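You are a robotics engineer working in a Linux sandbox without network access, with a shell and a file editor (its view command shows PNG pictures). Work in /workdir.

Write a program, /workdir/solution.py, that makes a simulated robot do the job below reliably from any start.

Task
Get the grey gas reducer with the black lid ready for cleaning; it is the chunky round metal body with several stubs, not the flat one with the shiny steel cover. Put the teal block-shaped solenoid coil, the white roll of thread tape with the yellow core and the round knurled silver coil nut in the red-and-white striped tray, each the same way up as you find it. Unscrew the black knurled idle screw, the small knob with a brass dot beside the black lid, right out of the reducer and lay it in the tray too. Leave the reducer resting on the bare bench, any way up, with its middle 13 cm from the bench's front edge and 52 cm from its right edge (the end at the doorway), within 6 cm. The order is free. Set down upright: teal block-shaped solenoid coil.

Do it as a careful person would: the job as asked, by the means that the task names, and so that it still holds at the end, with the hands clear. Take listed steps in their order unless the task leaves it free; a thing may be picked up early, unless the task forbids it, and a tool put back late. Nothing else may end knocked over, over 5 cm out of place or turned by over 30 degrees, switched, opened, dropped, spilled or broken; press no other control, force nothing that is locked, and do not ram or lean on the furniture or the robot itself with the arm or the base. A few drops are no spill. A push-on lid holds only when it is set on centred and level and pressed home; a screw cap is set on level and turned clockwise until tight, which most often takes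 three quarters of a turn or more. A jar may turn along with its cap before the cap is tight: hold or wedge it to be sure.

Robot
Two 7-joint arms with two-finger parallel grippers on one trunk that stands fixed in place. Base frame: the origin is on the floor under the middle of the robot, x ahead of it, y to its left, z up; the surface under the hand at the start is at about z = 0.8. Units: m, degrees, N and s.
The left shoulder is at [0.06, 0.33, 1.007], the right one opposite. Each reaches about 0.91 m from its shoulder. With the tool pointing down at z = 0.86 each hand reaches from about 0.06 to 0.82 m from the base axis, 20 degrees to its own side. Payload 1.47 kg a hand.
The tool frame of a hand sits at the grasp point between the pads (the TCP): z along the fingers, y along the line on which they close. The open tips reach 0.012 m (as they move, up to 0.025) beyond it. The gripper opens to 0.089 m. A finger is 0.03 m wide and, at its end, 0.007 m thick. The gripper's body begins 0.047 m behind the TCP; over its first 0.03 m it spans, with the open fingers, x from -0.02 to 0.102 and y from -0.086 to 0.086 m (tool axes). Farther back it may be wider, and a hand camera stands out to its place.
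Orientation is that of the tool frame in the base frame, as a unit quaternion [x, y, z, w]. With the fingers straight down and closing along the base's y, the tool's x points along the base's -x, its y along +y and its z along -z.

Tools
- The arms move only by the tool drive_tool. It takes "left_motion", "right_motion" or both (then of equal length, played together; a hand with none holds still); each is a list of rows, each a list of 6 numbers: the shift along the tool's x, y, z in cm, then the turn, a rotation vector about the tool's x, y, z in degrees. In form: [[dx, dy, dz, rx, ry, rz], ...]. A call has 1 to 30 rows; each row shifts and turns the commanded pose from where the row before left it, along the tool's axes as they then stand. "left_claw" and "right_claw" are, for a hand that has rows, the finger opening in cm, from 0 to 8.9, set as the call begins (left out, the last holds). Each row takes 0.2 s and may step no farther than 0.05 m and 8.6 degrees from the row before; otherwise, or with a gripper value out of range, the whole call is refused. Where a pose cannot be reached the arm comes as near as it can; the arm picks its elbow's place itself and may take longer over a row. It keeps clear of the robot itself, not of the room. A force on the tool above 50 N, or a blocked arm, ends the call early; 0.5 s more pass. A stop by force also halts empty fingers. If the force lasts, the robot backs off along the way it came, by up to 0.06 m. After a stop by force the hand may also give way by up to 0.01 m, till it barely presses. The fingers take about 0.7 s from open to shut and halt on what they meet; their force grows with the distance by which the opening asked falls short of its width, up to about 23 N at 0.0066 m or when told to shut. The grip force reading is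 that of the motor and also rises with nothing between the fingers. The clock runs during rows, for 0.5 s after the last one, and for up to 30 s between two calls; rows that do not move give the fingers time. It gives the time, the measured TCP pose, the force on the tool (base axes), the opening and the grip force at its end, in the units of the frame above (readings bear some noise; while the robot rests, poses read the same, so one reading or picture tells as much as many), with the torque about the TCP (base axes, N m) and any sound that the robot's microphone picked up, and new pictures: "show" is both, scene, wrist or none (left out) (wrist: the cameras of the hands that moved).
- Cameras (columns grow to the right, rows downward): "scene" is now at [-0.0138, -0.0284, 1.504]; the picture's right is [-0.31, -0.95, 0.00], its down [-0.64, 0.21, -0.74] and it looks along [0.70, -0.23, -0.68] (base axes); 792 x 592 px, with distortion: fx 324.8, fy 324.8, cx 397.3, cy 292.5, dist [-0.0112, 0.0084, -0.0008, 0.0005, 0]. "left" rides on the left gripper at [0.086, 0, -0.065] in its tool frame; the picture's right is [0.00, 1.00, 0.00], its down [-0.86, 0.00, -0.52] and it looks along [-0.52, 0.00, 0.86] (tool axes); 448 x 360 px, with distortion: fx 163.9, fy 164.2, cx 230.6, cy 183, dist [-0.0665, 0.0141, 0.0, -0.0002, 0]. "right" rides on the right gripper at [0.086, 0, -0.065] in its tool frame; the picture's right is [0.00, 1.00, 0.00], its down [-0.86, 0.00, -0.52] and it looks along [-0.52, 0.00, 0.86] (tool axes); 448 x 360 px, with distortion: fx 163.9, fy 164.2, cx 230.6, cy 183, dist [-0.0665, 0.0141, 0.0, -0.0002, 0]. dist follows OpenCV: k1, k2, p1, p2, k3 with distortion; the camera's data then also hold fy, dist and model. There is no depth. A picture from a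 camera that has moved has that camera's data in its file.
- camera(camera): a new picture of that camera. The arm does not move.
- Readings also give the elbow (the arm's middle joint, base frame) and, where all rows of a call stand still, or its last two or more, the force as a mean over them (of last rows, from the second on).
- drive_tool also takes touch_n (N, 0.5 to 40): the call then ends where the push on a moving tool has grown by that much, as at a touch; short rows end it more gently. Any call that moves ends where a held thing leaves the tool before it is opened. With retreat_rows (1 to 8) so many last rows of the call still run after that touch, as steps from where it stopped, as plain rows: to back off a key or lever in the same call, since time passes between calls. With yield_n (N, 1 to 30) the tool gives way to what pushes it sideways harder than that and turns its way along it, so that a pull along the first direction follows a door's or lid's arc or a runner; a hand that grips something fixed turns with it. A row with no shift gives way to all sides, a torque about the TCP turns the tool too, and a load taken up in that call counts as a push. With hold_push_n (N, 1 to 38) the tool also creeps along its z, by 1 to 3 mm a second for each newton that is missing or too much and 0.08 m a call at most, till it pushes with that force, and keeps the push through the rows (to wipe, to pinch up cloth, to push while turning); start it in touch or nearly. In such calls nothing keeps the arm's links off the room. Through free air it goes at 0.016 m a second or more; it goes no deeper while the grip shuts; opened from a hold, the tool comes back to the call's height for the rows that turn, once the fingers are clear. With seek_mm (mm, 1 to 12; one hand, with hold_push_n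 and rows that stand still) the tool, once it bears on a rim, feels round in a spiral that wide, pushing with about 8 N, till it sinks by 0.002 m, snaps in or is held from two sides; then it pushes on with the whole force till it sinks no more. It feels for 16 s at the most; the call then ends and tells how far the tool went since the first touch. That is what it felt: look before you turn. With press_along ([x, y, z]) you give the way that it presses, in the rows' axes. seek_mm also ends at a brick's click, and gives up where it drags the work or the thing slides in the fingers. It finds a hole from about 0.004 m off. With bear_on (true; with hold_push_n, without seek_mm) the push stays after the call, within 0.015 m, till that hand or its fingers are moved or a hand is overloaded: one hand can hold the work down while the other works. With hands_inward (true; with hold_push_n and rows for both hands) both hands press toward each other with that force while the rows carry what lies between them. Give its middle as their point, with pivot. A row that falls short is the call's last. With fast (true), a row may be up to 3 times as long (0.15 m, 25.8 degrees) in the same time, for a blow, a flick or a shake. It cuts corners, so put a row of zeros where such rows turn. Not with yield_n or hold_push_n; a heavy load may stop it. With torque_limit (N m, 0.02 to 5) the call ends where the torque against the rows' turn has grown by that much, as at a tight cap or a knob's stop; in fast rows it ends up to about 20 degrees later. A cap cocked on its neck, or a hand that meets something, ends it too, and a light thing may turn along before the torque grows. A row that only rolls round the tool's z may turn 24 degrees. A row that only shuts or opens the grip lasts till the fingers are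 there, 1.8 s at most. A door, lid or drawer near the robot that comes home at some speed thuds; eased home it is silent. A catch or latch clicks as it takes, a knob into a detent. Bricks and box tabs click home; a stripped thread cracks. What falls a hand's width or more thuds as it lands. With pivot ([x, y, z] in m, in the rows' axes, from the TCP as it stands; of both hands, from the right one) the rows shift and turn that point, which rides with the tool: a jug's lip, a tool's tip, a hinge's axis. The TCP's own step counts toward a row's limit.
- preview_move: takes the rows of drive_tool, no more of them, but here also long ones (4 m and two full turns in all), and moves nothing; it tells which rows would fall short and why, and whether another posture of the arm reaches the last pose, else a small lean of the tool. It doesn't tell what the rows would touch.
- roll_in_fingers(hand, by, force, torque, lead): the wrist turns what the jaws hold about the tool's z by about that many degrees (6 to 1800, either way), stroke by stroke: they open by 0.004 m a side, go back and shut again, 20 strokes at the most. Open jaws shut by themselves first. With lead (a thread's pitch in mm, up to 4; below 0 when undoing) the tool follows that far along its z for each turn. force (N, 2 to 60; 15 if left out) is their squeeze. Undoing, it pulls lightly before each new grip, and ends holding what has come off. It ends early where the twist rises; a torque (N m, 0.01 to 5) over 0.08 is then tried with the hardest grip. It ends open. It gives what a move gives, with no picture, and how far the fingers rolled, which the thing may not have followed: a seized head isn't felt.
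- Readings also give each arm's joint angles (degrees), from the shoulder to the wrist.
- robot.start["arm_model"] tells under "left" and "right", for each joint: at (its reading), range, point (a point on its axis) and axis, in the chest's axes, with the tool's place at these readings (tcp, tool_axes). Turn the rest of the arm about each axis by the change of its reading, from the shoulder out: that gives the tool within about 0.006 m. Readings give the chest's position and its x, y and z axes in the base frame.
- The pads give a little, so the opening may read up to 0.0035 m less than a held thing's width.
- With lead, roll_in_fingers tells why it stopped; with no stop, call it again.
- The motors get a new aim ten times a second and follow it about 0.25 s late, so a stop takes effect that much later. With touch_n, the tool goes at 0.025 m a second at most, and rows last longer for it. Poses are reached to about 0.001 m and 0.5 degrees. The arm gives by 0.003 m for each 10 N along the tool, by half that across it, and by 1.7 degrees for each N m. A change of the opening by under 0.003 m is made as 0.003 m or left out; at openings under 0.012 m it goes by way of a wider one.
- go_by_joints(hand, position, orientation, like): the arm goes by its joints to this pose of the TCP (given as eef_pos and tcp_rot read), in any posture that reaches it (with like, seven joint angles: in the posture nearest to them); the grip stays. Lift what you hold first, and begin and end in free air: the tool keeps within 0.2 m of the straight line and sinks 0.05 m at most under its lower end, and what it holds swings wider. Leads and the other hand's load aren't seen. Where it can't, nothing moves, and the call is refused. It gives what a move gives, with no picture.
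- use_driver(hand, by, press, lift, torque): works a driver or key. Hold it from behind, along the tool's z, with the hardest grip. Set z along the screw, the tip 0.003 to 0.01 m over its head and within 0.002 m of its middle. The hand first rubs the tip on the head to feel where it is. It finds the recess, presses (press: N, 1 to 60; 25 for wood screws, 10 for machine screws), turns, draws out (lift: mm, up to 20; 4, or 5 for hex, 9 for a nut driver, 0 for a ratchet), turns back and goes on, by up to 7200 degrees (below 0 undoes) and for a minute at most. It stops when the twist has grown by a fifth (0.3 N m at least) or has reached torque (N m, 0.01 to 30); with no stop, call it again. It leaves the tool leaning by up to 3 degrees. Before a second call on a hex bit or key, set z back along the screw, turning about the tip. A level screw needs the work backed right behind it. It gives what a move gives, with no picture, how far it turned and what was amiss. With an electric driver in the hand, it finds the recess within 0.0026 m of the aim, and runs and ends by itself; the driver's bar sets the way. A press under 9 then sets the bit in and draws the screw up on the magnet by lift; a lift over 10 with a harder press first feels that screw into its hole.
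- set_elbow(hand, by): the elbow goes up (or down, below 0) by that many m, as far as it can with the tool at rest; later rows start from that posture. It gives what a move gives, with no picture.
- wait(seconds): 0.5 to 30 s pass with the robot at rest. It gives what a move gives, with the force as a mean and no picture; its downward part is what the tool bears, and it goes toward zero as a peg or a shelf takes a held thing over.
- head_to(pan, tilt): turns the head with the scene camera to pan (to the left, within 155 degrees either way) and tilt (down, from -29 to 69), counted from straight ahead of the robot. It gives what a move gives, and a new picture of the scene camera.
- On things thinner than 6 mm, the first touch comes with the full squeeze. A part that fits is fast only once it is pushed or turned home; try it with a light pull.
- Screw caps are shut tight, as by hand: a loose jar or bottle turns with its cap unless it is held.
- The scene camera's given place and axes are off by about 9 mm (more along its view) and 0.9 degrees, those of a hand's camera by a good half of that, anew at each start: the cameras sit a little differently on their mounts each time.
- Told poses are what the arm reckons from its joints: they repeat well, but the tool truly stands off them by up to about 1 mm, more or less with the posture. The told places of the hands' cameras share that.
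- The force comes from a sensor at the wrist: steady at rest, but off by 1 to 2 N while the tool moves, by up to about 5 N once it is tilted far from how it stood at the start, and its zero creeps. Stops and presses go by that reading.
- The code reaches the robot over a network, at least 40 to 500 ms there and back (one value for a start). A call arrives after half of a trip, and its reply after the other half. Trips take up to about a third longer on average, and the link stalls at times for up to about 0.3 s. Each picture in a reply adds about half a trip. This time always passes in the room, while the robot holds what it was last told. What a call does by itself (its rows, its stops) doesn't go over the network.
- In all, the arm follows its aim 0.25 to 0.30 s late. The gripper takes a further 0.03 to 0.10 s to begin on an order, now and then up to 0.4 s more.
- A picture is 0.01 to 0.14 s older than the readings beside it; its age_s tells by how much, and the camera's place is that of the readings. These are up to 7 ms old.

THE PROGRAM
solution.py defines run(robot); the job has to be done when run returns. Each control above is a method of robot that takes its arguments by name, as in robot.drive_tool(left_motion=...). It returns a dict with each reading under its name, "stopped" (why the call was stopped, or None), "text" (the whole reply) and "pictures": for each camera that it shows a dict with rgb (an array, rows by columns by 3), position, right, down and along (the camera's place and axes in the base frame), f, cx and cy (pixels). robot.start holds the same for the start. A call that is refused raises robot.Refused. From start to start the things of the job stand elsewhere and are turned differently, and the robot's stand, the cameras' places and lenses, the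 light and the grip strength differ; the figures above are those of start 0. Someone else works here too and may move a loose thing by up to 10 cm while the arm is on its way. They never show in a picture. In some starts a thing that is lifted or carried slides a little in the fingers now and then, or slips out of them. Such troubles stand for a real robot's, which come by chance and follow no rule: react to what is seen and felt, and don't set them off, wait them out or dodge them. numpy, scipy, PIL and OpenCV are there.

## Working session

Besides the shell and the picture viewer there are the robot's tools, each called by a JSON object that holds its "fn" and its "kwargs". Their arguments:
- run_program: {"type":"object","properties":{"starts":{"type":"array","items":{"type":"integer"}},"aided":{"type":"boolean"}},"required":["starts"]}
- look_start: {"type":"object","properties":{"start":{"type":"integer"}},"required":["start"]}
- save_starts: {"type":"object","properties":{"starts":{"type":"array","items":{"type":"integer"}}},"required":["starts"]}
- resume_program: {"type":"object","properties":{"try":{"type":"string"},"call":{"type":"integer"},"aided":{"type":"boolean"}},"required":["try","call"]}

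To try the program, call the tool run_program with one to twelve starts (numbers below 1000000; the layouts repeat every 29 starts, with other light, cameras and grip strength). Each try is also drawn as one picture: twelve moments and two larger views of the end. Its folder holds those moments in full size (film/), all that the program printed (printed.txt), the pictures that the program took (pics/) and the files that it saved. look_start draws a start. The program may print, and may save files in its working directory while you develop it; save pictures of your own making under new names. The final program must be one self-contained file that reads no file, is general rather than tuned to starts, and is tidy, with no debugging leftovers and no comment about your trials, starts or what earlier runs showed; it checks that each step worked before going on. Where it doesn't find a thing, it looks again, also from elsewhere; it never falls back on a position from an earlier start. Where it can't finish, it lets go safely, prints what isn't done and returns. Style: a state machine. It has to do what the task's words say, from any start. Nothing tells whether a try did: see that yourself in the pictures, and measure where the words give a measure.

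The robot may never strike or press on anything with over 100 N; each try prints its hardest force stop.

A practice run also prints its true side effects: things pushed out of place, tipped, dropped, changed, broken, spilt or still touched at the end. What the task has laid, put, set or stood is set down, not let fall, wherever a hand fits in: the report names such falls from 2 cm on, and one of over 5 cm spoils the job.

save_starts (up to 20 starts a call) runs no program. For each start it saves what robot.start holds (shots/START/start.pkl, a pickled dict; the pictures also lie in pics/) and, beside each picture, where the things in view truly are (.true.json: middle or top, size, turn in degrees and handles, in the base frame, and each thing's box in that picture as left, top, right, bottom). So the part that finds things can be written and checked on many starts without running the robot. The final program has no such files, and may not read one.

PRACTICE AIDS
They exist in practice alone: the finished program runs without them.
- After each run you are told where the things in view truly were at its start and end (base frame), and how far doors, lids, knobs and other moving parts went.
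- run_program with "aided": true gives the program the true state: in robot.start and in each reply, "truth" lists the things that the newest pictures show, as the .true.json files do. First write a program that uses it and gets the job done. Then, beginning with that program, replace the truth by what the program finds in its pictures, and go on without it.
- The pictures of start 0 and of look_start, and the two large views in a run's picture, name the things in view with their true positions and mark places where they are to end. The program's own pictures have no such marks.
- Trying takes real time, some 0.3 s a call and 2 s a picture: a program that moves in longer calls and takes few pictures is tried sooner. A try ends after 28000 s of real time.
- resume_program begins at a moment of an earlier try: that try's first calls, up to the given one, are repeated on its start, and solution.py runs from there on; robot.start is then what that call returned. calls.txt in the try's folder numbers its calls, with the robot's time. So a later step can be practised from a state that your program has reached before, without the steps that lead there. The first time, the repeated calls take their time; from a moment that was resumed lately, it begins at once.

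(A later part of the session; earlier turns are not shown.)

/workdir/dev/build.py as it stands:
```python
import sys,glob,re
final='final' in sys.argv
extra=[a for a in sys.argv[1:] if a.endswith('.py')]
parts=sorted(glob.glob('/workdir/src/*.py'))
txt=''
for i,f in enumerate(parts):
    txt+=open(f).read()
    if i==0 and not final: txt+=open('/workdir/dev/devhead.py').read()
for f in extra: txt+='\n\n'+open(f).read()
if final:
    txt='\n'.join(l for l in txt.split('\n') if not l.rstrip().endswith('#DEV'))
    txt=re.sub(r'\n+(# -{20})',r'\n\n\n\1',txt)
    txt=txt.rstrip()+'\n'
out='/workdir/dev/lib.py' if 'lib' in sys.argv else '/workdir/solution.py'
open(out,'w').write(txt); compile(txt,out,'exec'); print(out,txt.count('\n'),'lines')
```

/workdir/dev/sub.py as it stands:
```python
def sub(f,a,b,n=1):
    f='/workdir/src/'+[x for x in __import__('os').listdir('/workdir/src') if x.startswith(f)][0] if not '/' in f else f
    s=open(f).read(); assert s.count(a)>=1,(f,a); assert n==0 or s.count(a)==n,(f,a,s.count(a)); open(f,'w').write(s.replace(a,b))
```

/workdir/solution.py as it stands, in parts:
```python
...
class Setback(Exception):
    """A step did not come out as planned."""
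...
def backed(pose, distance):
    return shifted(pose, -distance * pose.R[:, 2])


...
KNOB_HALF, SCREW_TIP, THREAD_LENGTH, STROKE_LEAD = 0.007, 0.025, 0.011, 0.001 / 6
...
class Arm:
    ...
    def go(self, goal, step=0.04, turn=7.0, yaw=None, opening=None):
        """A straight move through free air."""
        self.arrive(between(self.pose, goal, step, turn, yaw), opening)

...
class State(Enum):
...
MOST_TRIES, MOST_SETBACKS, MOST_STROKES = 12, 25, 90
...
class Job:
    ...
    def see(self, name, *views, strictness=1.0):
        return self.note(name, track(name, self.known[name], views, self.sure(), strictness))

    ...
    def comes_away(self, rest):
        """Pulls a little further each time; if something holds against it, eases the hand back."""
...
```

```bash
cd /workdir; cat src/40_plan.py; for r in runs/05[0-5]_start*; do if [ -f $r/log.txt ]; then echo $r $(grep -E "  pull" $r/log.txt | tail -1 | cut -c1-80) "|" $(grep -E "stroke 64" $r/log.txt | tail -1 | cut -c1-110); fi; done
```

```text
# ---------------------------------------------------------------- planning

Grasp = namedtuple("Grasp", "arm pose width opening loose")  # loose: good only for moving the part as it lies
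# A thing in the fingers: its surface in the tool frame, the tool's pose in the frame of the thing as it will rest,
# and, after a loose grasp, the attitude in which it is to be set down again.
Hold = namedtuple("Hold", "name width load tool lying", defaults=[None])
GRASP_PLAY, TIGHT_PLAY, RELEASE_PLAY, KNOB_PLAY = 0.020, 0.008, 0.007, 0.013  # the fingers' gap beyond a thing's width
# By how much of its top a tall part is taken: as a rule, where the tray's wall is in the way, and to stand it up.
GRIP_BAND, NARROW_BAND, WIDE_BAND = 0.020, 0.011, 0.032
HOVER = 0.075
KNOB_DEPTH = 0.017  # from the TCP to the top of the knob while it is screwed in


def is_upright(pose):
    return tilt_of(pose.R) < 1


def in_tray(pose, tray):
    return bool((abs(relative(pose, tray).p[:2]) < (TRAY_INSIDE + TRAY_OUTSIDE) / 2).all())


def hold_of(name, pose, tool, width, loose=False):
    load = placed(SURFACES[name], relative(pose, tool))
    return Hold(name, width, load, relative(tool, pose), pose.R if loose else None)


def drawn_screw(width):
    """The screw as it comes out of the reducer. It is laid down tip first, leaning, and sinks onto its side."""
    middle = KNOB_DEPTH - THREAD_LENGTH + KNOB_HALF
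    load = placed(SURFACES["screw"], Pose(middle * Z, turn_about(Y, -90)))
    tip = Pose(SCREW_TIP * X + (0.002 - PARTS["screw"].height / 2) * Z, downward(0, 40))
    return Hold("screw", width, load, backed(tip, middle + SCREW_TIP))


def knob_grip(reducer):
    """The tool pose from which a stroke begins; the fingers pass the next stub at both ends of it."""
    return compose(reducer, Pose(KNOB_TOP + KNOB_DEPTH * Z, downward(0) @ rz(50)))


def drum_grip(reducer):
    return compose(reducer, Pose(DRUM_GRIP, downward(0)))


def above_bench(hand, pose):
    body = hand[hand[:, 2] < -0.04]
    return (placed(body[:, :3], pose)[:, 2] - body[:, 3]).min() > MAT_Z + 0.005


def shuts_freely(tool, width, play, obstacles):
    """Whether nothing else would get between the fingers along with the part."""
    return all(obstacles.clearance(hand_shape(width + share * play), [tool]) > 0 for share in (0.0, 0.5))


def seated(name, pose, R, up, band, play):
    """Grasps (tool pose, width, by how much the pads reach past the middle) turned by R that take a part by a band at
    its top; up points to that top. They go as deep as the ground allows, both here and where it is set down."""
    points = SURFACES[name] @ pose.R.T
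    across, heights = points @ R[:, 1], points @ up
    width = np.ptp(across)
    middle = up * (heights.max() - min(band, np.ptp(heights)) / 2) + R[:, 1] * (across.min() + across.max()) / 2
    aside = np.linspace(-0.011, 0.011, 23)
    depth = np.full(len(aside), 0.013)
    for top, deepest in ((Z, np.inf), (up, band / 2)):
        slope, height = top @ R, ((middle - points) @ top).max()
        corners = 0.015 * abs(slope[0]) + aside * slope[0] + ((width + play) / 2 + 0.007) * abs(slope[1])
        depth = np.minimum(depth, (min(height - 0.002, deepest) - corners) / -slope[2])
    reach = np.minimum(depth, 0.015 - abs(aside))
    for i in {int(np.argmax(reach - 0.01 * abs(aside))), 0, 3, len(aside) - 4, len(aside) - 1}:
        if reach[i] > 0.002:
            tool = Pose(pose.p + middle - R @ [aside[i], 0, fingertip(width) - depth[i]], R)
            yield tool, width, reach[i] - 0.1 * abs(aside[i])


def part_grasps(name, pose, loose, arms, obstacles):
    """The grasps that have room round a part, the best first."""
    axes, options = np.eye(3) if loose else pose.R, []
    as_it_is, tall = loose or is_upright(pose), PARTS[name].height > GRIP_BAND
    bands = (GRIP_BAND, NARROW_BAND if as_it_is else WIDE_BAND) if tall else (GRIP_BAND,)
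    for heading, tilt in itertools.product(range(0, 360, 15 if loose else PARTS[name].step),
                                           (0, 15, 30, 45) if as_it_is else range(-20, 75, 10)):
        R = axes @ downward(heading, tilt)
        lean, seats = 180 - tilt_of(R), []
        for band, play in itertools.product(bands, (GRASP_PLAY, TIGHT_PLAY)) if lean < 75 else ():
            for tool, width, reach in seated(name, pose, R, axes[:, 2], band, play):
                hand = hand_shape(width + play)
                room = obstacles.clearance(hand, [backed(tool, back) for back in (0.0, 0.012, 0.025, 0.05, HOVER)])
                if room > 0.001 and above_bench(hand, tool) and shuts_freely(tool, width, play, obstacles):
                    cost = 2 * (width - play - band) - min(room, 0.025) - 2 * min(reach, 0.006)
                    seats.append((cost + 0.0002 * (abs(tilt) + lean), tool, width, play))
        for arm in arms if seats else ():
            cost, tool, width, play = min(seats, key=lambda seat: seat[0])
            twist = abs(wrap(heading_of(R) - arm.bearing(tool)))
            if twist < 160:
                cost += 0.00005 * twist + 0.012 * (arm.side > 0)
                options.append((cost, Grasp(arm, tool, width, width + play, loose)))
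    return [grasp for _, grasp in sorted(options, key=lambda option: option[0])]


def places(name, ground, wanted, limits, attitudes, obstacles, margin=0.003):
    """Poses on the level of ground, within limits of it and near wanted, into which a thing can be lowered; each with
    a cost."""
    steps = np.arange(-40, 41) * max(0.004, margin / 3)
    grid = np.add(wanted, np.stack(np.meshgrid(steps, steps), -1).reshape(-1, 2))
    grid = grid[(abs(grid) <= limits).all(1)]
    body, found, points = as_spheres(SURFACES[name]), [], 0
    resting = [standing(name, ground.R @ attitude, np.zeros(3)) for attitude in attitudes]
    for offset in grid[np.argsort(np.linalg.norm(grid - wanted, axis=1))]:
        poses = [shifted(pose, placed(np.append(offset, 0), ground)) for pose in resting]
        rooms = [obstacles.clearance(body, [shifted(pose, rise * Z) for rise in (0.0, 0.013, 0.026)])
                 for pose in (poses[:1] if name in ROUND_PARTS else poses)]
        found += [(pose, 0.15 * np.linalg.norm(offset - wanted) - min(room, 0.005))
                  for pose, room in zip(poses, itertools.cycle(rooms)) if room > margin]
        points += max(rooms) > margin
        if points == 24:
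            break
    return found


def tray_places(name, attitude, tray, obstacles):
    part, turns = PARTS[name], range(0, 360, PARTS[name].step)
    return places(name, shifted(tray, TRAY_FLOOR * Z), part.slot, TRAY_INSIDE - part.width / 2,
                  [rz(turn) @ attitude for turn in turns], obstacles)


def reducer_places(goal, obstacles):
    attitudes = [rz(turn) @ REDUCER_STANCE.R for turn in (198, 183, 213)]
    return places("reducer", goal, (0, 0), (0.025, 0.036), attitudes, obstacles)


def spare_places(name, attitude, corner, obstacles):
    """Places along the front of the bench where a part has room to be taken anew."""
    attitudes = [rz(turn) @ attitude for turn in range(0, 360, 30)]
    strip = compose(corner, Pose(np.array([0.15, 0.33, 0.0]), np.eye(3)))
    return places(name, strip, (0.0, 0.15), (0.05, 0.26), attitudes, obstacles, 0.05)


def carry_way(arm, start, joints, release, hold, obstacles):
    """The lowest clear way from start to a pose above the release, or None."""
    end = arm.posture(release)
    if end is None:
        return None
    if hold.name == "reducer":
        step, turn, lowest = 0.012, 3.0, 0.015
    else:  # so high that a part that has slid to the fingers' ends still passes the tray's rim
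        step, turn, lowest = 0.02, 5.0, TRAY_RIM - 0.007 + min(PARTS[hold.name].height, GRIP_BAND)
    straight = [start] + between(start, release, step, turn, arm.winding(release, end) - arm.winding(start, joints))
    feet = np.array([placed(hold.load, pose)[:, 2].min() for pose in straight]) - MAT_Z
    sinking = np.clip(1 - np.arange(len(straight)) / max(len(straight) / 2, 4), 0, 1)
    shape = np.vstack([hand_shape(hold.width), as_spheres(hold.load)])
    for lift in np.arange(lowest, 0.12, 0.008):
        rises = lift + max(feet[0] - lift, 0) * sinking - feet
        way = [shifted(pose, rise * Z) for pose, rise in zip(straight, rises)]
        if obstacles.clearance(shape, way[:1]) < 0.001 and lift > lowest + 0.02:
            return None
        if obstacles.clearance(shape, way[:3]) > 0.002 and obstacles.clearance(shape, way[3:] or way) > 0.007:
            way = between(start, way[0], step / 2.5, turn) + way
            return None if arm.follows(way[::2] + [release], joints) is None else way
    return None


def plan_carry(arm, start, joints, hold, targets, obstacles):
    """The pose at which the held thing rests at the best of the targets and the way there, or None."""
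    hand, options = hand_shape(hold.width + RELEASE_PLAY), []
    for target, cost in targets:
        release = compose(target, hold.tool)
        heading = heading_of(release.R)
        room = obstacles.clearance(hand, [release, shifted(release, 0.02 * Z)])
        if room > 0 and abs(wrap(heading - arm.bearing(release))) < 160 and above_bench(hand, release):
            turn = abs(wrap(heading - heading_of(start.R)))
            stretch = max(release.R[:, 2] @ level(arm.bearing(release)), 0)  # a straight wrist tends to flip over
            awkward = 0 if hold.name == "reducer" else 0.00001 * turn + 0.01 * stretch
            options.append((cost - min(room, 0.008) + awkward, release))
    tried = Counter()
    for _, release in sorted(options, key=lambda option: option[0]):
        heading = round(heading_of(release.R))
        tried[heading] += 1
        way = carry_way(arm, start, joints, release, hold, obstacles) if tried[heading] <= 2 else None
        if way:
            return release, way
    return None


def plan_grasp(name, pose, loose, arms, targets, obstacles):
    """The best grasp from which the part can be taken to one of the targets, or None."""
    for grasp in part_grasps(name, pose, loose, arms, obstacles)[:40]:
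        joints = grasp.arm.follows([grasp.pose], grasp.arm.posture(backed(grasp.pose, HOVER)))
        hold = hold_of(name, pose, grasp.pose, grasp.width)
        if joints is not None and plan_carry(grasp.arm, grasp.pose, joints, hold, targets, obstacles):
            return grasp
    return None
runs/050_start201 |
runs/051_start208 |
runs/052_start200 495.7 pull 65 0.9 [0.1 0.1 0.2] 0.0185 61 | 489.4 stroke 64 0.0185 [ 0.4 -0.4 0.2] 60.2 err [ 3.1 -0. -1.4] yaw -1.1 tilt 60/61 [0.703, 0.058, 0.918
runs/052_start204 585.0 pull 65 0.9 [-0.6 -0.4 0.2] 0.0185 61 | 577.6 stroke 64 0.0185 [ 0. -0.6 -0.3] 60.3 err [ 3. 2.1 -1. ] yaw -0.7 tilt 60/61 [0.704, 0.058, 0.918
runs/052_start206 496.5 pull 66 0.9 [-0.2 -0. -0. ] 0.0187 61 | 482.4 stroke 64 0.0185 [ 1. -0.2 -0.3] 60.1 err [ 0.3 -1.6 -1.9] yaw 0.5 tilt 60/61 [0.703, 0.011, 0.917]
runs/052_start207 548.6 pull 66 0.9 [-0.5 -0.1 0. ] 0.0182 61 | 534.0 stroke 64 0.0186 [ 1. -1. 0.3] 59.9 err [ 2.5 -0.6 -1.1] yaw -0.7 tilt 60/60 [0.655, 0.008, 0.919
runs/053_start200 697.5 pull 66 0.9 [-0.5 -0.5 0.2] 0.0185 61 | 683.5 stroke 64 0.018 [ 0.6 -0. -0.2] 59.8 err [ 2.3 0. -1. ] yaw 0.3 tilt 61/60 [0.703, 0.06, 0.919]
runs/053_start202 507.6 pull 66 0.9 [-0.3 -0.1 0.2] 0.0189 61 | 493.5 stroke 64 0.0181 [ 0.2 -0.4 -0.3] 60.5 err [ 1.2 -2. -2.6] yaw 0.6 tilt 60/61 [0.653, 0.011, 0.918]
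runs/053_start204 593.9 pull 65 0.9 [-0.6 -0.3 0.4] 0.0185 61 | 586.5 stroke 64 0.0185 [ 0.6 0.8 -0.3] 60.2 err [ 2.8 1.5 -0.8] yaw -0.6 tilt 61/61 [0.704, 0.059, 0.918
runs/053_start206 505.6 pull 66 0.9 [-0.2 -0.1 0.5] 0.0187 61 | 490.1 stroke 64 0.0187 [-0.1 0.4 -0.1] 60.0 err [ 1.9 -2.6 -1. ] yaw 0.4 tilt 61/61 [0.701, 0.012, 0.917]
runs/053_start207 705.1 pull 66 0.9 [-0.3 -0.5 0.1] 0.0179 61 | 690.8 stroke 64 0.0186 [ 0.5 -0.3 0.4] 60.2 err [ 1.7 -0.1 -1.2] yaw 0.3 tilt 61/61 [0.653, 0.01, 0.918]
runs/053_start209 481.7 pull 65 0.9 [-0.7 -0.3 0.4] 0.018 61 | 475.3 stroke 64 0.018 [-0.4 -0.5 -0.3] 60.4 err [ 3.4 0.6 -1.6] yaw -1.7 tilt 61/61 [0.604, -0.043, 0.918
runs/054_start200 |
runs/054_start201 |
runs/054_start202 |
runs/054_start203 |
runs/054_start204 |
runs/054_start205 |
runs/054_start206 |
runs/054_start207 |
runs/054_start208 |
runs/054_start209 |
runs/054_start210 |
runs/054_start211 |
runs/055_start107 583.8 pull 70 0.3 [-1.6 0.3 2.9] 0.0179 60 | 525.2 stroke 64 0.0185 [ 1.2 -2.8 -0.4] 59.3 err [ 3.5 0.9 -1.8] yaw -1.8 tilt 60/60 [0.655, 0.058, 0.919
runs/055_start200 504.8 pull 65 0.9 [-0.2 -0.5 -0.1] 0.0185 61 | 498.5 stroke 64 0.0185 [ 0.4 -0.1 -0.7] 60.2 err [ 1.7 0.9 -1.3] yaw -0.4 tilt 60/61 [0.702, 0.059, 0.917
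runs/055_start202 512.4 pull 66 0.9 [-1.5 -0.5 0.2] 0.0181 61 | 498.1 stroke 64 0.0185 [ 0.6 -1.3 -0. ] 59.9 BAD err [ 4.2 -1.1 -2.7] yaw -0.7 tilt 60/60 [0.652, 0.008, 0
runs/055_start207 510.7 pull 66 0.9 [-0.2 0.1 -0.1] 0.0186 61 | 496.4 stroke 64 0.0179 [ 0.1 -0.1 -0.2] 59.8 err [ 1.8 -0.3 -1. ] yaw -0.5 tilt 60/60 [0.653, 0.009, 0.918
runs/055_start208 484.2 pull 65 0.9 [-0.3 -0.2 -0.1] 0.0188 61 | 477.8 stroke 64 0.0188 [0.3 0.8 0.2] 60.1 BAD err [ 3.4 -2.7 -1.2] yaw -0.5 tilt 61/61 [0.653, -0.042, 0.9
runs/055_start23 536.2 pull 65 0.9 [-0.7 -0.3 1.2] 0.0181 61 | 529.5 stroke 64 0.0181 [ 1. -0.4 -0.5] 60.1 err [ 3.5 -0.6 -1.9] yaw -2.0 tilt 60/60 [0.654, 0.058, 0.919
runs/055_start26 492.9 pull 66 0.9 [-0.3 -0.4 -0. ] 0.0184 61 | 479.0 stroke 64 0.018 [ 1.2 -0.9 -0.2] 60.3 err [ 2.7 0.1 -0.9] yaw 0.4 tilt 61/60 [0.703, 0.06, 0.918]
runs/055_start27 560.6 pull 65 0.9 [-0.4 -0.4 -0. ] 0.0184 61 | 553.5 stroke 64 0.0184 [0.7 0.1 0.5] 59.7 err [ 0.9 -0.5 -2.1] yaw -0.6 tilt 60/60 [0.654, 0.008, 0.919]
runs/055_start30 565.5 pull 66 0.9 [-0.3 -0.3 0.3] 0.0188 61 | 549.3 stroke 64 0.0182 [0.7 0.4 0.6] 59.9 err [ 2.7 -0.9 -1.2] yaw -0.9 tilt 61/60 [0.704, 0.059, 0.918]
runs/055_start34 529.7 pull 65 0.9 [-0.3 -0.3 0.1] 0.0184 61 | 522.7 stroke 64 0.0184 [ 0.2 -0. -0.4] 60.4 err [ 1.3 -1. -1.2] yaw -0.6 tilt 61/61 [0.654, -0.041, 0.91
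runs/055_start35 491.4 pull 65 0.9 [ 0.2 -0.5 -0.1] 0.0184 61 | 484.9 stroke 64 0.0184 [-0. -0. -0.5] 60.1 err [ 3.5 -1.1 -0.9] yaw -0.6 tilt 61/61 [0.602, -0.042, 0.91
runs/055_start37 528.6 pull 66 0.9 [-0.3 -0.3 0.2] 0.0183 61 | 513.8 stroke 64 0.0189 [ 0.6 -0.2 -0.7] 60.3 err [ 2.9 -1.1 -1.2] yaw -0.7 tilt 60/61 [0.653, 0.009, 0.918
```

```bash
cd /workdir; cp -r src old/src_056; python3 - <<'E'
import sys; sys.path.insert(0,'dev')
from sub import sub
sub('50', '''        self.inspected = True
        self.counts["inspections"] += 1
''', '''        self.counts["inspections"] += 1
''')
sub('50', '''                self.see(name, *views)
        return State.CHOOSE

    def finish''', '''                self.see(name, *views)
        self.inspected = True
        return State.CHOOSE

    def finish''')
sub('50', '''MOST_TRIES, MOST_SETBACKS, MOST_STROKES = 12, 25, 90
''', '''MOST_TRIES, MOST_SETBACKS, MOST_STROKES = 12, 25, 90
THREAD_STROKES = round(THREAD_LENGTH / STROKE_LEAD)
''')
sub('50', '''            if rest is not None and self.strokes * STROKE_LEAD > THREAD_LENGTH - 0.0007 and self.comes_away(rest):
''', '''            if rest is not None and self.strokes >= THREAD_STROKES - 2 and self.comes_away(rest):
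''')
sub('50', '''                raise Setback("the fingers caught on the reducer")
''', '''                raise Setback("the fingers caught on the reducer")
            if self.strokes == THREAD_STROKES - 8:  # the loose reducer creeps, so aim anew for the last turn
                arm.go(backed(arm.pose, 0.07), step=0.015)
                return State.APPROACH_SCREW
''')
E
python3 dev/build.py; grep -n "THREAD_STROKES" solution.py
```

```text
/workdir/solution.py 1711 lines
1241:THREAD_STROKES = round(THREAD_LENGTH / STROKE_LEAD)
1583:            if rest is not None and self.strokes >= THREAD_STROKES - 2 and self.comes_away(rest):
1592:            if self.strokes == THREAD_STROKES - 8:  # the loose reducer creeps, so aim anew for the last turn
```

{"fn": "run_program", "kwargs": {"starts": [107,23,202,208,212,213,214,215], "aided": true}}

```text
start 107: the program ran to its end; ended at 739 s after 359 calls; force stops 0; side effects: none; picture: runs/057_start107/film.png
truly, at the start (base frame, m): teal solenoid coil middle [0.595, -0.002, 0.825], turned -125.0 degrees; striped card tray top [0.41, -0.07, 0.802], turned -90.0 degrees; thread tape spool middle [0.579, 0.087, 0.813], turned 108.0 degrees; knurled coil nut middle [0.655, -0.06, 0.811], turned -90.0 degrees; black-lidded gas reducer middle [0.733, 0.082, 0.857], turned 168.0 degrees; bench front strip top [0.41, 0.28, 0.8], turned -90.0 degrees; striped card tray middle [0.41, -0.07, 0.81], turned -90.0 degrees; hex key middle [0.575, -0.131, 0.807], turned -88.0 degrees; green screwdriver middle [0.612, -0.216, 0.817], turned -107.0 degrees; black knurled idle screw middle [0.657, 0.069, 0.912], turned 168.0 degrees
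truly, at the end (base frame, m): teal solenoid coil middle [0.418, -0.12, 0.824], turned 91.0 degrees; striped card tray top [0.41, -0.07, 0.802], turned -90.0 degrees; thread tape spool middle [0.413, -0.068, 0.812], turned -16.0 degrees; knurled coil nut middle [0.394, -0.022, 0.81], turned -1.0 degrees; black-lidded gas reducer middle [0.411, 0.17, 0.852], turned -177.0 degrees; bench front strip top [0.41, 0.28, 0.8], turned -90.0 degrees; cotton waste wad middle [0.622, 0.758, 0.82]; floral cloth middle [0.718, 0.428, 0.804], its own corners [[0.534, 0.634, 0.801], [0.549, 0.22, 0.801], [0.893, 0.22, 0.801], [0.877, 0.644, 0.801]], 84% lying open
truly, parts that move: pliers jaw turns from 0 (shut) to 32 (open) degrees: 0 at the start, 0 to 0 on the way, 0 at the end

start 23: the program ran to its end; ended at 645 s after 336 calls; force stops 0; side effects: none; picture: runs/057_start23/film.png
truly, at the start (base frame, m): teal solenoid coil middle [0.595, -0.002, 0.825], turned -125.0 degrees; striped card tray top [0.41, -0.07, 0.802], turned -90.0 degrees; thread tape spool middle [0.568, 0.103, 0.813], turned 108.0 degrees; knurled coil nut middle [0.655, -0.06, 0.811], turned -90.0 degrees; black-lidded gas reducer middle [0.733, 0.082, 0.857], turned 168.0 degrees; bench front strip top [0.41, 0.28, 0.8], turned -90.0 degrees; striped card tray middle [0.41, -0.07, 0.81], turned -90.0 degrees; hex key middle [0.575, -0.131, 0.807], turned -88.0 degrees; black knurled idle screw middle [0.657, 0.069, 0.912], turned 168.0 degrees; green screwdriver middle [0.612, -0.216, 0.817], turned -107.0 degrees; 19 mm spanner middle [0.705, -0.188, 0.809], turned -87.0 degrees
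truly, at the end (base frame, m): teal solenoid coil middle [0.412, -0.116, 0.824], turned 180.0 degrees; striped card tray top [0.41, -0.07, 0.802], turned -90.0 degrees; thread tape spool middle [0.412, -0.069, 0.812], turned 109.0 degrees; knurled coil nut middle [0.399, -0.014, 0.81], turned -89.0 degrees; black-lidded gas reducer middle [0.411, 0.17, 0.852], turned -177.0 degrees; bench front strip top [0.41, 0.28, 0.8], turned -90.0 degrees; cotton waste wad middle [0.622, 0.758, 0.82]; floral cloth middle [0.718, 0.428, 0.804], its own corners [[0.534, 0.634, 0.801], [0.549, 0.22, 0.801], [0.893, 0.22, 0.801], [0.877, 0.644, 0.801]], 84% lying open
truly, parts that move: pliers jaw turns from 0 (shut) to 32 (open) degrees: 0 at the start, 0 to 0 on the way, 0 at the end

start 202: the program ran to its end; ended at 669 s after 356 calls; force stops 0; side effects: none; picture: runs/057_start202/film.png
truly, at the start (base frame, m): teal solenoid coil middle [0.595, -0.052, 0.825], turned -125.0 degrees; striped card tray top [0.41, -0.12, 0.802], turned -90.0 degrees; thread tape spool middle [0.582, 0.117, 0.813], turned -180.0 degrees; knurled coil nut middle [0.655, -0.11, 0.811], turned -90.0 degrees; black-lidded gas reducer middle [0.733, 0.032, 0.857], turned 168.0 degrees; bench front strip top [0.41, 0.23, 0.8], turned -90.0 degrees; striped card tray middle [0.41, -0.12, 0.81], turned -90.0 degrees; hex key middle [0.575, -0.181, 0.807], turned -88.0 degrees; black knurled idle screw middle [0.657, 0.019, 0.912], turned 168.0 degrees; green screwdriver middle [0.612, -0.266, 0.817], turned -107.0 degrees
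truly, at the end (base frame, m): teal solenoid coil middle [0.412, -0.165, 0.824], turned -180.0 degrees; striped card tray top [0.41, -0.12, 0.802], turned -90.0 degrees; thread tape spool middle [0.413, -0.119, 0.812], turned 174.0 degrees; knurled coil nut middle [0.4, -0.062, 0.81], turned -104.0 degrees; black-lidded gas reducer middle [0.412, 0.121, 0.852], turned -178.0 degrees; bench front strip top [0.41, 0.23, 0.8], turned -90.0 degrees; cotton waste wad middle [0.622, 0.708, 0.82]
truly, parts that move: pliers jaw turns from 0 (shut) to 32 (open) degrees: 0 at the start, 0 to 0 on the way, 0 at the end

start 208: the program ran to its end; ended at 609 s after 332 calls; force stops 0; side effects: none; picture: runs/057_start208/film.png
truly, at the start (base frame, m): teal solenoid coil middle [0.595, -0.102, 0.825], turned -125.0 degrees; striped card tray top [0.41, -0.17, 0.802], turned -90.0 degrees; thread tape spool middle [0.571, 0.049, 0.813], turned -84.0 degrees; knurled coil nut middle [0.655, -0.16, 0.811], turned -90.0 degrees; black-lidded gas reducer middle [0.733, -0.018, 0.857], turned 168.0 degrees; bench front strip top [0.41, 0.18, 0.8], turned -90.0 degrees; striped card tray middle [0.41, -0.17, 0.81], turned -90.0 degrees; black knurled idle screw middle [0.657, -0.031, 0.912], turned 168.0 degrees; hex key middle [0.575, -0.231, 0.807], turned -88.0 degrees; green screwdriver middle [0.612, -0.316, 0.817], turned -107.0 degrees
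truly, at the end (base frame, m): teal solenoid coil middle [0.414, -0.219, 0.824], turned -180.0 degrees; striped card tray top [0.41, -0.17, 0.802], turned -90.0 degrees; thread tape spool middle [0.413, -0.169, 0.812], turned -56.0 degrees; knurled coil nut middle [0.4, -0.114, 0.81], turned -91.0 degrees; black-lidded gas reducer middle [0.414, 0.07, 0.852], turned -178.0 degrees; bench front strip top [0.41, 0.18, 0.8], turned -90.0 degrees; cotton waste wad middle [0.622, 0.658, 0.82]
truly, parts that move: pliers jaw turns from 0 (shut) to 32 (open) degrees: 0 at the start, 0 to 0 on the way, 0 at the end

start 212: the program ran to its end; ended at 713 s after 363 calls; force stops 0; side effects: none; picture: runs/057_start212/film.png
truly, at the start (base frame, m): teal solenoid coil middle [0.545, -0.052, 0.825], turned -125.0 degrees; striped card tray top [0.36, -0.12, 0.802], turned -90.0 degrees; thread tape spool middle [0.531, 0.036, 0.813], turned 76.0 degrees; knurled coil nut middle [0.605, -0.11, 0.811], turned -90.0 degrees; black-lidded gas reducer middle [0.683, 0.032, 0.857], turned 168.0 degrees; bench front strip top [0.36, 0.23, 0.8], turned -90.0 degrees; black knurled idle screw middle [0.607, 0.019, 0.912], turned 168.0 degrees; striped card tray middle [0.36, -0.12, 0.81], turned -90.0 degrees; hex key middle [0.525, -0.181, 0.807], turned -88.0 degrees; green screwdriver middle [0.562, -0.266, 0.817], turned -107.0 degrees
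truly, at the end (base frame, m): teal solenoid coil middle [0.362, -0.169, 0.824], turned 179.0 degrees; striped card tray top [0.36, -0.12, 0.802], turned -90.0 degrees; thread tape spool middle [0.361, -0.12, 0.812], turned -111.0 degrees; knurled coil nut middle [0.349, -0.063, 0.81], turned -89.0 degrees; black-lidded gas reducer middle [0.369, 0.109, 0.852], turned 175.0 degrees; bench front strip top [0.36, 0.23, 0.8], turned -90.0 degrees; cotton waste wad middle [0.572, 0.708, 0.82]; floral cloth middle [0.668, 0.378, 0.804], its own corners [[0.484, 0.584, 0.801], [0.499, 0.17, 0.801], [0.843, 0.17, 0.801], [0.827, 0.594, 0.801]], 84% lying open; probe rod middle [0.734, 0.725, 0.806], slid to -0.0 (shut -0.085, open 0.0)
truly, parts that move: probe rod slides from -85 (shut) to 0 (open) mm: -0 at the start, -0 to -0 on the way, -0 at the end; pliers jaw turns from 0 (shut) to 32 (open) degrees: 0 at the start, 0 to 0 on the way, 0 at the end

start 213: the program ran to its end; ended at 640 s after 336 calls; force stops 0; side effects: none; picture: runs/057_start213/film.png
truly, at the start (base frame, m): teal solenoid coil middle [0.645, -0.002, 0.825], turned -125.0 degrees; striped card tray top [0.46, -0.07, 0.802], turned -90.0 degrees; thread tape spool middle [0.623, 0.074, 0.813], turned -2.0 degrees; knurled coil nut middle [0.705, -0.06, 0.811], turned -90.0 degrees; black-lidded gas reducer middle [0.783, 0.082, 0.857], turned 168.0 degrees; bench front strip top [0.46, 0.28, 0.8], turned -90.0 degrees; striped card tray middle [0.46, -0.07, 0.81], turned -90.0 degrees; hex key middle [0.625, -0.131, 0.807], turned -88.0 degrees; green screwdriver middle [0.662, -0.216, 0.817], turned -107.0 degrees; black knurled idle screw middle [0.707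, 0.069, 0.912], turned 168.0 degrees
truly, at the end (base frame, m): teal solenoid coil middle [0.462, -0.121, 0.824], turned -180.0 degrees; striped card tray top [0.46, -0.07, 0.802], turned -90.0 degrees; thread tape spool middle [0.463, -0.069, 0.812], turned 14.0 degrees; knurled coil nut middle [0.447, -0.011, 0.81], turned -89.0 degrees; black-lidded gas reducer middle [0.463, 0.174, 0.852], turned -178.0 degrees; bench front strip top [0.46, 0.28, 0.8], turned -90.0 degrees; cotton waste wad middle [0.672, 0.758, 0.82]
truly, parts that move: pliers jaw turns from 0 (shut) to 32 (open) degrees: 0 at the start, 0 to 0 on the way, 0 at the end

start 214: the program ran to its end; ended at 678 s after 343 calls; force stops 0; side effects: none; picture: runs/057_start214/film.png
truly, at the start (base frame, m): teal solenoid coil middle [0.595, -0.052, 0.825], turned -125.0 degrees; striped card tray top [0.41, -0.12, 0.802], turned -90.0 degrees; thread tape spool middle [0.577, 0.097, 0.813], turned -81.0 degrees; knurled coil nut middle [0.655, -0.11, 0.811], turned -90.0 degrees; black-lidded gas reducer middle [0.733, 0.032, 0.857], turned 168.0 degrees; bench front strip top [0.41, 0.23, 0.8], turned -90.0 degrees; striped card tray middle [0.41, -0.12, 0.81], turned -90.0 degrees; black knurled idle screw middle [0.657, 0.019, 0.912], turned 168.0 degrees; hex key middle [0.575, -0.181, 0.807], turned -88.0 degrees; green screwdriver middle [0.612, -0.266, 0.817], turned -107.0 degrees
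truly, at the end (base frame, m): teal solenoid coil middle [0.412, -0.17, 0.824], turned 180.0 degrees; striped card tray top [0.41, -0.12, 0.802], turned -90.0 degrees; thread tape spool middle [0.412, -0.12, 0.812], turned -66.0 degrees; knurled coil nut middle [0.397, -0.065, 0.81], turned -90.0 degrees; black-lidded gas reducer middle [0.413, 0.121, 0.852], turned -177.0 degrees; bench front strip top [0.41, 0.23, 0.8], turned -90.0 degrees; cotton waste wad middle [0.622, 0.708, 0.82]
truly, parts that move: pliers jaw turns from 0 (shut) to 32 (open) degrees: 0 at the start, 0 to 0 on the way, 0 at the end

start 215: the program ran to its end; ended at 799 s after 385 calls; force stops 0; side effects: none; picture: runs/057_start215/film.png
truly, at the start (base frame, m): teal solenoid coil middle [0.595, -0.052, 0.825], turned -125.0 degrees; striped card tray top [0.41, -0.12, 0.802], turned -90.0 degrees; thread tape spool middle [0.569, 0.051, 0.813], turned -171.0 degrees; knurled coil nut middle [0.655, -0.11, 0.811], turned -90.0 degrees; black-lidded gas reducer middle [0.733, 0.032, 0.857], turned 168.0 degrees; bench front strip top [0.41, 0.23, 0.8], turned -90.0 degrees; striped card tray middle [0.41, -0.12, 0.81], turned -90.0 degrees; black knurled idle screw middle [0.657, 0.019, 0.912], turned 168.0 degrees; hex key middle [0.575, -0.181, 0.807], turned -88.0 degrees; green screwdriver middle [0.612, -0.266, 0.817], turned -107.0 degrees
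truly, at the end (base frame, m): teal solenoid coil middle [0.411, -0.18, 0.824], turned 0.0 degrees; striped card tray top [0.41, -0.12, 0.802], turned -90.0 degrees; thread tape spool middle [0.411, -0.116, 0.812], turned -112.0 degrees; knurled coil nut middle [0.393, -0.071, 0.81], turned 1.0 degrees; black-lidded gas reducer middle [0.411, 0.123, 0.852], turned -177.0 degrees; bench front strip top [0.41, 0.23, 0.8], turned -90.0 degrees; cotton waste wad middle [0.622, 0.708, 0.82]
truly, parts that move: pliers jaw turns from 0 (shut) to 32 (open) degrees: 0 at the start, 0 to 0 on the way, 0 at the end
```

```bash
cd /workdir; for r in runs/057_start*; do echo "== $r"; grep -E "stroke +(0|56) |  pull|SETBACK|POSTPONE" $r/log.txt | cut -c1-150; done
```

```text
== runs/057_start107
  92.7    POSTPONE tape
 190.2    stroke 0 0.0189 [-0.3  0.5 -0.3] 60.4 err [ 0.1  1.3 -1.4] yaw 0.4 tilt 61/61 [0.657, 0.069, 0.913]
 493.8    stroke 56 0.0189 [ 0.5 -0.3  0.1] 60.4 err [ 3.1  1.3 -1.4] yaw 0.4 tilt 61/61 [0.653, 0.061, 0.918]
 522.5    stroke 0 0.0179 [ 0.7  0.8 -0.4] 60.0 err [ 1.4  0.4 -0.6] yaw 0.3 tilt 60/61 [0.652, 0.061, 0.917]
 551.6    pull 64 0.15 [-0.7  2.1  2.3] 0.0189 61
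 559.9    pull 65 0.15 [-0.5  1.2  2.1] 0.0185 61
 568.0    pull 66 0.15 [0.1 1.6 0.2] 0.0185 61
 569.8    pull 66 0.3 [ 0.2 -0.2  0.1] 0.0185 61
 571.5    pull 66 0.5 [ 0.3 -0.2  0. ] 0.0185 61
 573.3    pull 66 0.9 [ 0.1 -0.2  0.1] 0.0185 61
 588.1    POSTPONE tape
== runs/057_start202
 187.4    stroke 0 0.0189 [-0.7 -0.4  0.2] 59.9 err [-0.6 -1.1 -1.1] yaw 0.6 tilt 60/61 [0.657, 0.019, 0.912]
 474.4    stroke 56 0.0189 [ 0.2 -0.6 -0.2] 60.1 err [ 1.4 -2.1 -2.1] yaw 0.6 tilt 60/61 [0.653, 0.012, 0.917]
 500.9    stroke 0 0.0185 [ 0.6 -0.8 -0.5] 60.2 err [ 0.2 -1.9 -1.5] yaw -0.0 tilt 60/61 [0.653, 0.012, 0.917]
 527.7    pull 64 0.15 [0.7 1.1 1.9] 0.0185 61
 535.3    pull 65 0.15 [-0.7  1.   2.3] 0.0181 61
 542.8    pull 66 0.15 [ 0.6  0.2 -0.2] 0.0189 61
 544.4    pull 66 0.3 [-0.  -0.2  0.1] 0.0189 61
 546.1    pull 66 0.5 [ 0.1 -0.1  0. ] 0.0189 61
 547.7    pull 66 0.9 [-0.1 -0.1 -0.1] 0.0189 61
== runs/057_start208
 152.2    stroke 0 0.0188 [0.6 1.3 0. ] 60.3 err [ 1.9 -2.  -2. ] yaw 0.4 tilt 61/60 [0.655, -0.03, 0.911]
 434.5    stroke 56 0.0188 [ 1.  -0.5 -0.7] 60.4 BAD err [ 5.9 -3.  -1. ] yaw -1.6 tilt 61/61 [0.651, -0.04, 0.917]
 460.1    stroke 0 0.0188 [ 0.5 -0.7  0.2] 60.1 err [ 2.2 -2.3 -1. ] yaw -0.1 tilt 61/61 [0.651, -0.04, 0.917]
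 486.1    pull 64 0.15 [-0.   0.1 -0.1] 0.0184 61
 487.6    pull 64 0.3 [-0.3 -0.1 -0.1] 0.018 61
 489.2    pull 64 0.5 [-0.3 -0.1  0. ] 0.018 61
 490.8    pull 64 0.9 [-0.  -0.3 -0. ] 0.018 61
== runs/057_start212
 209.7    stroke 0 0.0187 [-0.3  0.2 -0.6] 60.1 err [-0.4  0.7  0.4] yaw 0.3 tilt 61/61 [0.607, 0.019, 0.912]
 504.6    stroke 56 0.0187 [ 1.3 -0.5 -0.3] 60.4 err [ 2.6 -0.3  1.4] yaw 1.3 tilt 61/61 [0.601, 0.014, 0.916]
 532.4    stroke 0 0.0184 [-0.  -0.8 -0.8] 60.0 err [ 0.3 -0.3  0.5] yaw 0.1 tilt 60/61 [0.601, 0.013, 0.917]
 559.9    pull 64 0.15 [1.1 1.3 1.9] 0.0184 61
 567.9    pull 65 0.15 [-1.5  1.   2.4] 0.018 61
 575.9    pull 66 0.15 [ 1.  -0.1 -0.4] 0.0187 61
 577.6    pull 66 0.3 [ 0.2 -0.  -0. ] 0.0187 61
 579.3    pull 66 0.5 [ 0.2 -0.  -0. ] 0.0187 61
 581.0    pull 66 0.9 [ 0.1 -0.2 -0.1] 0.0187 61
== runs/057_start213
 159.7    stroke 0 0.0188 [-0.1  0.4 -0.4] 60.4 err [-1.2  0.8  0.6] yaw 0.8 tilt 62/61 [0.706, 0.069, 0.912]
 458.1    stroke 56 0.018 [1.4 0.8 0. ] 60.3 err [ 1.8 -0.2  0.6] yaw 1.8 tilt 62/61 [0.702, 0.063, 0.916]
 487.7    stroke 0 0.0188 [-0.1  0.1 -0.7] 60.3 err [-0.6 -0.2  0.2] yaw 0.6 tilt 61/61 [0.702, 0.063, 0.917]
 515.7    pull 64 0.15 [-1.2  0.8  2.1] 0.0184 61
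 523.5    pull 65 0.15 [-1.3  1.2  2. ] 0.0188 61
 531.3    pull 66 0.15 [-0.4  0.4 -0. ] 0.0184 61
 533.0    pull 66 0.3 [ 0.1 -0.1  0. ] 0.0184 61
 534.7    pull 66 0.5 [ 0.1 -0.1  0. ] 0.0184 61
 536.4    pull 66 0.9 [ 0.1 -0.2  0.2] 0.0184 61
== runs/057_start214
 164.7    stroke 0 0.0188 [-0.2 -0.1 -0.8] 59.7 err [-1.5 -0.4 -1. ] yaw 0.6 tilt 61/61 [0.657, 0.019, 0.912]
 470.7    stroke 56 0.0188 [ 0.4  0.1 -1. ] 59.7 err [ 0.5 -1.4 -1. ] yaw 1.6 tilt 61/61 [0.653, 0.012, 0.917]
 500.2    stroke 0 0.0188 [-0.6 -0.3 -1.2] 59.9 err [ 0.  -1.5 -1.1] yaw 0.7 tilt 61/61 [0.653, 0.012, 0.917]
 528.7    pull 64 0.15 [-1.5  1.3  3.2] 0.018 61
 536.7    pull 65 0.15 [1.  1.1 1.5] 0.0188 61
 538.4    pull 65 0.3 [0.2 0.3 2.8] 0.0188 61
 546.4    pull 66 0.15 [ 1.  -0.3 -0.5] 0.0188 61
 548.2    pull 66 0.3 [-0.2 -0.3  0.2] 0.0188 61
 549.9    pull 66 0.5 [-0.4  0.1  0.3] 0.0188 61
 551.6    pull 66 0.9 [-0.3  0.3  0.2] 0.0188 61
== runs/057_start215
  88.9    POSTPONE tape
 174.8    stroke 0 0.0187 [-1.  -0.5 -0.5] 60.1 err [-0.9  0.6 -0.1] yaw 0.4 tilt 60/61 [0.656, 0.019, 0.912]
 479.0    stroke 56 0.0183 [-0.1  0.  -0.5] 60.4 err [ 1.1 -0.4 -1.1] yaw 0.4 tilt 60/61 [0.653, 0.013, 0.917]
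 507.4    stroke 0 0.0187 [ 0.1 -0.1 -0. ] 60.0 err [-1.8 -0.4 -1.1] yaw -0.2 tilt 60/61 [0.653, 0.013, 0.917]
 535.5    pull 64 0.15 [-1.2  0.9  1.2] 0.0179 61
 537.3    pull 64 0.3 [-1.3  0.5  3.5] 0.0179 61
 546.1    pull 65 0.15 [-3.1 -0.8  4.2] 0.0183 61
 555.0    pull 66 0.15 [ 1.5  0.3 -0.4] 0.0187 61
 556.8    pull 66 0.3 [-0.1  0.1  0. ] 0.0187 61
 558.5    pull 66 0.5 [-0.   0.3 -0.1] 0.0187 61
 560.2    pull 66 0.9 [0.2 0.1 0.2] 0.0187 61
 574.4    POSTPONE tape
 616.6 SETBACK the reducer has slipped out
 624.9 SETBACK the right hand fell short of its aim
== runs/057_start23
 155.7    stroke 0 0.0189 [ 0.2 -0.4 -0.4] 60.4 err [ 0.4  0.  -1.4] yaw 0.1 tilt 60/61 [0.657, 0.069, 0.912]
 454.1    stroke 56 0.0189 [ 0.4 -1.   0.7] 60.1 err [ 3.4  0.  -1.4] yaw 0.1 tilt 60/61 [0.653, 0.061, 0.917]
 484.1    stroke 0 0.0185 [-0.3 -0.6 -0.4] 60.3 err [ 0.9 -0.2 -1.3] yaw 0.3 tilt 60/61 [0.653, 0.061, 0.917]
 511.5    pull 64 0.15 [-0.3  1.2  1.8] 0.0185 61
 519.1    pull 65 0.15 [ 0.7  0.1 -0.4] 0.0181 61
 520.7    pull 65 0.3 [-0.  -0.   0.3] 0.0181 61
 522.4    pull 65 0.5 [-0.1 -0.   0.3] 0.0181 61
 524.0    pull 65 0.9 [ 0.  -0.1  0.2] 0.0181 61
```

```bash
cd /workdir; awk '$1>=570' runs/057_start215/log.txt | cut -c1-230; cat runs/057_start215/printed.txt
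```

```text
 570.7    ~ screw [0.418, -0.071, 0.854] -156.0 40 -> [0.417, -0.07, 0.826] -155.0 41
 570.7    down True [-0.2  0.5  7.7] [0.7 0.3 0.3] 0.0187
 572.6    ~ screw [0.417, -0.07, 0.826] -155.0 41 -> [0.427, -0.069, 0.813] -90.0 90
 574.4    saw screw 1 views 0.63/33 err [-0.9 -0.1 -1. ] yaw 0.0 tilt 0/90 
 574.4 CHOOSE screw
 574.4 APPROACH_PART tape
 574.4    POSTPONE tape
 574.4 CHOOSE tape
 574.4 GRIP_REDUCER reducer
 586.0    saw reducer 3 views 0.72/146 err [-1.2 -0.  -0.1] yaw 0.8 tilt 60/61 
 588.0    saw reducer 1 views 0.59/39 err [-0.2 -0.3 -0.1] yaw -0.3 tilt 60/61 
 588.0    saw reducer 4 views 0.71/186 err [-0.7  0.1  0.1] yaw 0.6 tilt 60/61 
 595.3    short 0.7 0.3 [1.4 0.7 0. ] [ -24.8   76.4   71.2   82.   -17.6   27.  -155.5]
 597.3    width 0.0749 [1.99 0.85 0.79]
 597.3 CARRY reducer
 597.3    carry bench foot 0.828 heading -177 slot [243.   3.  52.]
 603.2    ~ reducer [0.73, 0.032, 0.858] 167.0 61 -> [0.728, 0.031, 0.868] 167.0 60
 603.2    go right [0.723 0.025 0.906] err 3.4 mm 1.2 deg [ -25   74   71   82  -17   28 -154] 
 605.4    ~ reducer [0.728, 0.031, 0.868] 167.0 60 -> [0.73, 0.034, 0.883] 167.0 61
 605.4    go right [0.723 0.025 0.915] err 3.1 mm 0.5 deg [ -25   74   72   82  -17   28 -154] 
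 606.8    ~ reducer [0.73, 0.034, 0.883] 167.0 61 -> [0.695, 0.041, 0.88] 169.0 61
 608.2    ~ reducer [0.695, 0.041, 0.88] 169.0 61 -> [0.662, 0.051, 0.881] 170.0 61
 610.3    ~ reducer [0.662, 0.051, 0.881] 170.0 61 -> [0.627, 0.064, 0.879] 171.0 61
 610.3    go right [0.621 0.053 0.915] err 2.4 mm 0.4 deg [ -33   69   74  105  -19   18 -151] 
 611.8    ~ reducer [0.627, 0.064, 0.879] 171.0 61 -> [0.593, 0.071, 0.881] 173.0 61
 614.0    ~ reducer [0.593, 0.071, 0.881] 173.0 61 -> [0.559, 0.081, 0.879] 175.0 61
 615.3    ~ reducer [0.559, 0.081, 0.879] 175.0 61 -> [0.525, 0.09, 0.881] 176.0 61
 616.6    ~ reducer [0.525, 0.09, 0.881] 176.0 61 -> [0.49, 0.12, 0.871] 167.0 48
 616.6    go right [0.485 0.091 0.915] err 5.9 mm 0.3 deg [ -37   63   78  126  -19    7 -148] 
 616.6 SETBACK the reducer has slipped out
 616.6 RECOVER reducer
 616.6    recover [0.4851 0.0921 0.921 ] 0.0593 [ 0.7 -2.4 -0.1] None
 621.9    ~ reducer [0.49, 0.118, 0.869] 167.0 50 -> [0.492, 0.107, 0.856] 167.0 60
 621.9    sunk 7.9 [ 3.8 -1.5  4. ]
 624.9    ~ reducer [0.492, 0.107, 0.856] 167.0 60 -> [0.5, 0.104, 0.852] 167.0 61
 624.9    go right [ 0.486 -0.02   0.943] err 8.2 mm 0.5 deg [ -61   68   86  135  -22   20 -152] time_s: 624.9
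left_eef_pos: [0.4289, 0.5884, 1.097]
left_tcp_rot: [0.954, 0.3, -0.001, -0.001]
left_force: [-0.2, 0.0, 0.1]
left_torque: [0.0, -0.04, 0.0]
left_opening: 0.0889
left_grip_force: 0.1
left_joint angles: [-30.3, -5.2, -4.4, 101.3, -0.5, 84.0, 0.3]
left_elbow: [0.0801, 0.346, 1.304]
right
 624.9 SETBACK the right hand fell short of its aim
 624.9 RECOVER reducer
 624.9    recover [ 0.4838 -0.0211  0.9351] 0.0889 [1.2 0.8 0.2] None
 628.6 CHOOSE reducer
 628.6 SEARCH reducer
 631.5    unwind [-79.  20. 132. 125. -15.  43. -94.]
 651.3    saw reducer 3 views 0.67/172 err [-2.  -0.1 -0.4] yaw 0.2 tilt 61/61 rival 0.39/109 at [0.517 0.105 0.865]
 651.3 CHOOSE reducer
 651.3 GRIP_REDUCER reducer
 651.3    unwind [ -62.   48.  102.  124.  -14.   47. -134.]
 679.5    saw reducer 3 views 0.72/172 err [-1.4 -0.2  0.1] yaw 0.4 tilt 61/61 
 684.5    saw reducer 1 views 0.65/43 err [-1.1 -0.9  0.1] yaw -0.4 tilt 61/61 
 684.5    saw reducer 4 views 0.73/216 err [-0.8 -0.4  0.2] yaw 0.1 tilt 61/61 
 692.0    short 0.1 0.2 [ 0.9  0.6 -0.4] [ 150.8  -56.4 -110.3  131.    -9.1  -13.  -147.4]
 694.1    width 0.0749 [ 1.67 -0.02  0.47]
 694.1 CARRY reducer
 694.1    carry bench foot 0.820 heading -177 slot [243.   3.  52.]
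 699.8    ~ reducer [0.502, 0.103, 0.853] 167.0 61 -> [0.501, 0.102, 0.863] 166.0 60
 699.8    go right [0.495 0.095 0.899] err 2.0 mm 0.7 deg [ 150  -54 -109  131   -8  -11 -146] 
 702.0    ~ reducer [0.501, 0.102, 0.863] 166.0 60 -> [0.501, 0.104, 0.874] 167.0 61
 702.0    go right [0.495 0.095 0.907] err 2.3 mm 0.4 deg [ 149  -54 -108  131   -9  -11 -146] 
 703.3    ~ reducer [0.501, 0.104, 0.874] 167.0 61 -> [0.479, 0.107, 0.873] 170.0 60
 704.7    ~ reducer [0.479, 0.107, 0.873] 170.0 60 -> [0.456, 0.113, 0.872] 175.0 61
 706.2    ~ reducer [0.456, 0.113, 0.872] 175.0 61 -> [0.434, 0.119, 0.872] 178.0 61
 707.5    ~ reducer [0.434, 0.119, 0.872] 178.0 61 -> [0.411, 0.122, 0.873] -178.0 61
 707.5 SET_DOWN reducer
 710.5    ~ reducer [0.411, 0.122, 0.873] -178.0 61 -> [0.411, 0.124, 0.852] -177.0 61
 710.5    down True [-0.4  0.6 -0.2] [-0.2 -1.8 -8. ] 0.0749
 714.0    sunk -1.6 [ 1.1   0.75 -1.36]
 716.2    saw reducer 1 views 0.54/36 err [0.9 1.1 0.3] yaw -1.7 tilt 61/61 
 716.2 CHOOSE reducer
 716.2 APPROACH_PART tape
 716.2    plan right [0.64  0.007 0.829] heading 30 lean 0 w 0.055 open 0.075  
 716.2    unwind [ 123.  -63.  -93.  144.  -20.   10. -150.]
 730.6    saw tape 1 views 0.78/51 err [-1.  -0.8  0. ] yaw 0.0 tilt 0/0 
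 730.6 PICK_PART tape
 732.3    saw tape 1 views 0.78/51 err [-1.  -0.9  0. ] yaw 0.0 tilt 0/0 
 738.1    width 0.0562 [ 0.86  0.14 -0.15]
 738.1 CARRY tape
 738.1    carry  foot 0.835 heading 90 slot [ 2.  0. 10.]
 743.4    ~ tape [0.643, 0.007, 0.813] -172.0 0 -> [0.41, -0.116, 0.843] -112.0 0
 743.4    shows 0.56 of 75
 743.4 SET_DOWN tape
 747.1    ~ tape [0.41, -0.116, 0.843] -112.0 0 -> [0.411, -0.116, 0.812] -112.0 0
 747.1    down True [-0.3  0.1  1.1] [ 0.6 -0.1  0.3] 0.0562
 750.8    saw tape 1 views 0.70/46 err [-0.9 -0.4 -1.3] yaw 0.0 tilt 0/0 
 750.8 CHOOSE tape
 750.8 INSPECT tape
 762.1    saw reducer 3 views 0.71/159 err [-1.3  0.5  0.4] yaw 0.2 tilt 61/61 
 773.1    unwind [-128.   16.  152.  140.   -0.   50.  114.]
 791.4    saw tray 4 views 0.64/260 err [1.5 0.2 0.5] yaw -0.4 tilt 0/0 
 791.4    saw tape 4 views 0.73/173 err [-1.7  0.5  0.2] yaw 0.0 tilt 0/0 
 791.4    saw coil 4 views 0.65/227 err [-2.4  0.4 -0.1] yaw -0.8 tilt 1/0 
 791.4    saw nut 4 views 0.60/109 err [-1.5  0.8  0.6] yaw 0.0 tilt 0/0 
 791.4    saw screw 4 views 0.69/126 err [-1.4 -0.7  0.1] yaw 0.0 tilt 0/90 
 791.4 CHOOSE tape
 791.4 FINISH tape
```

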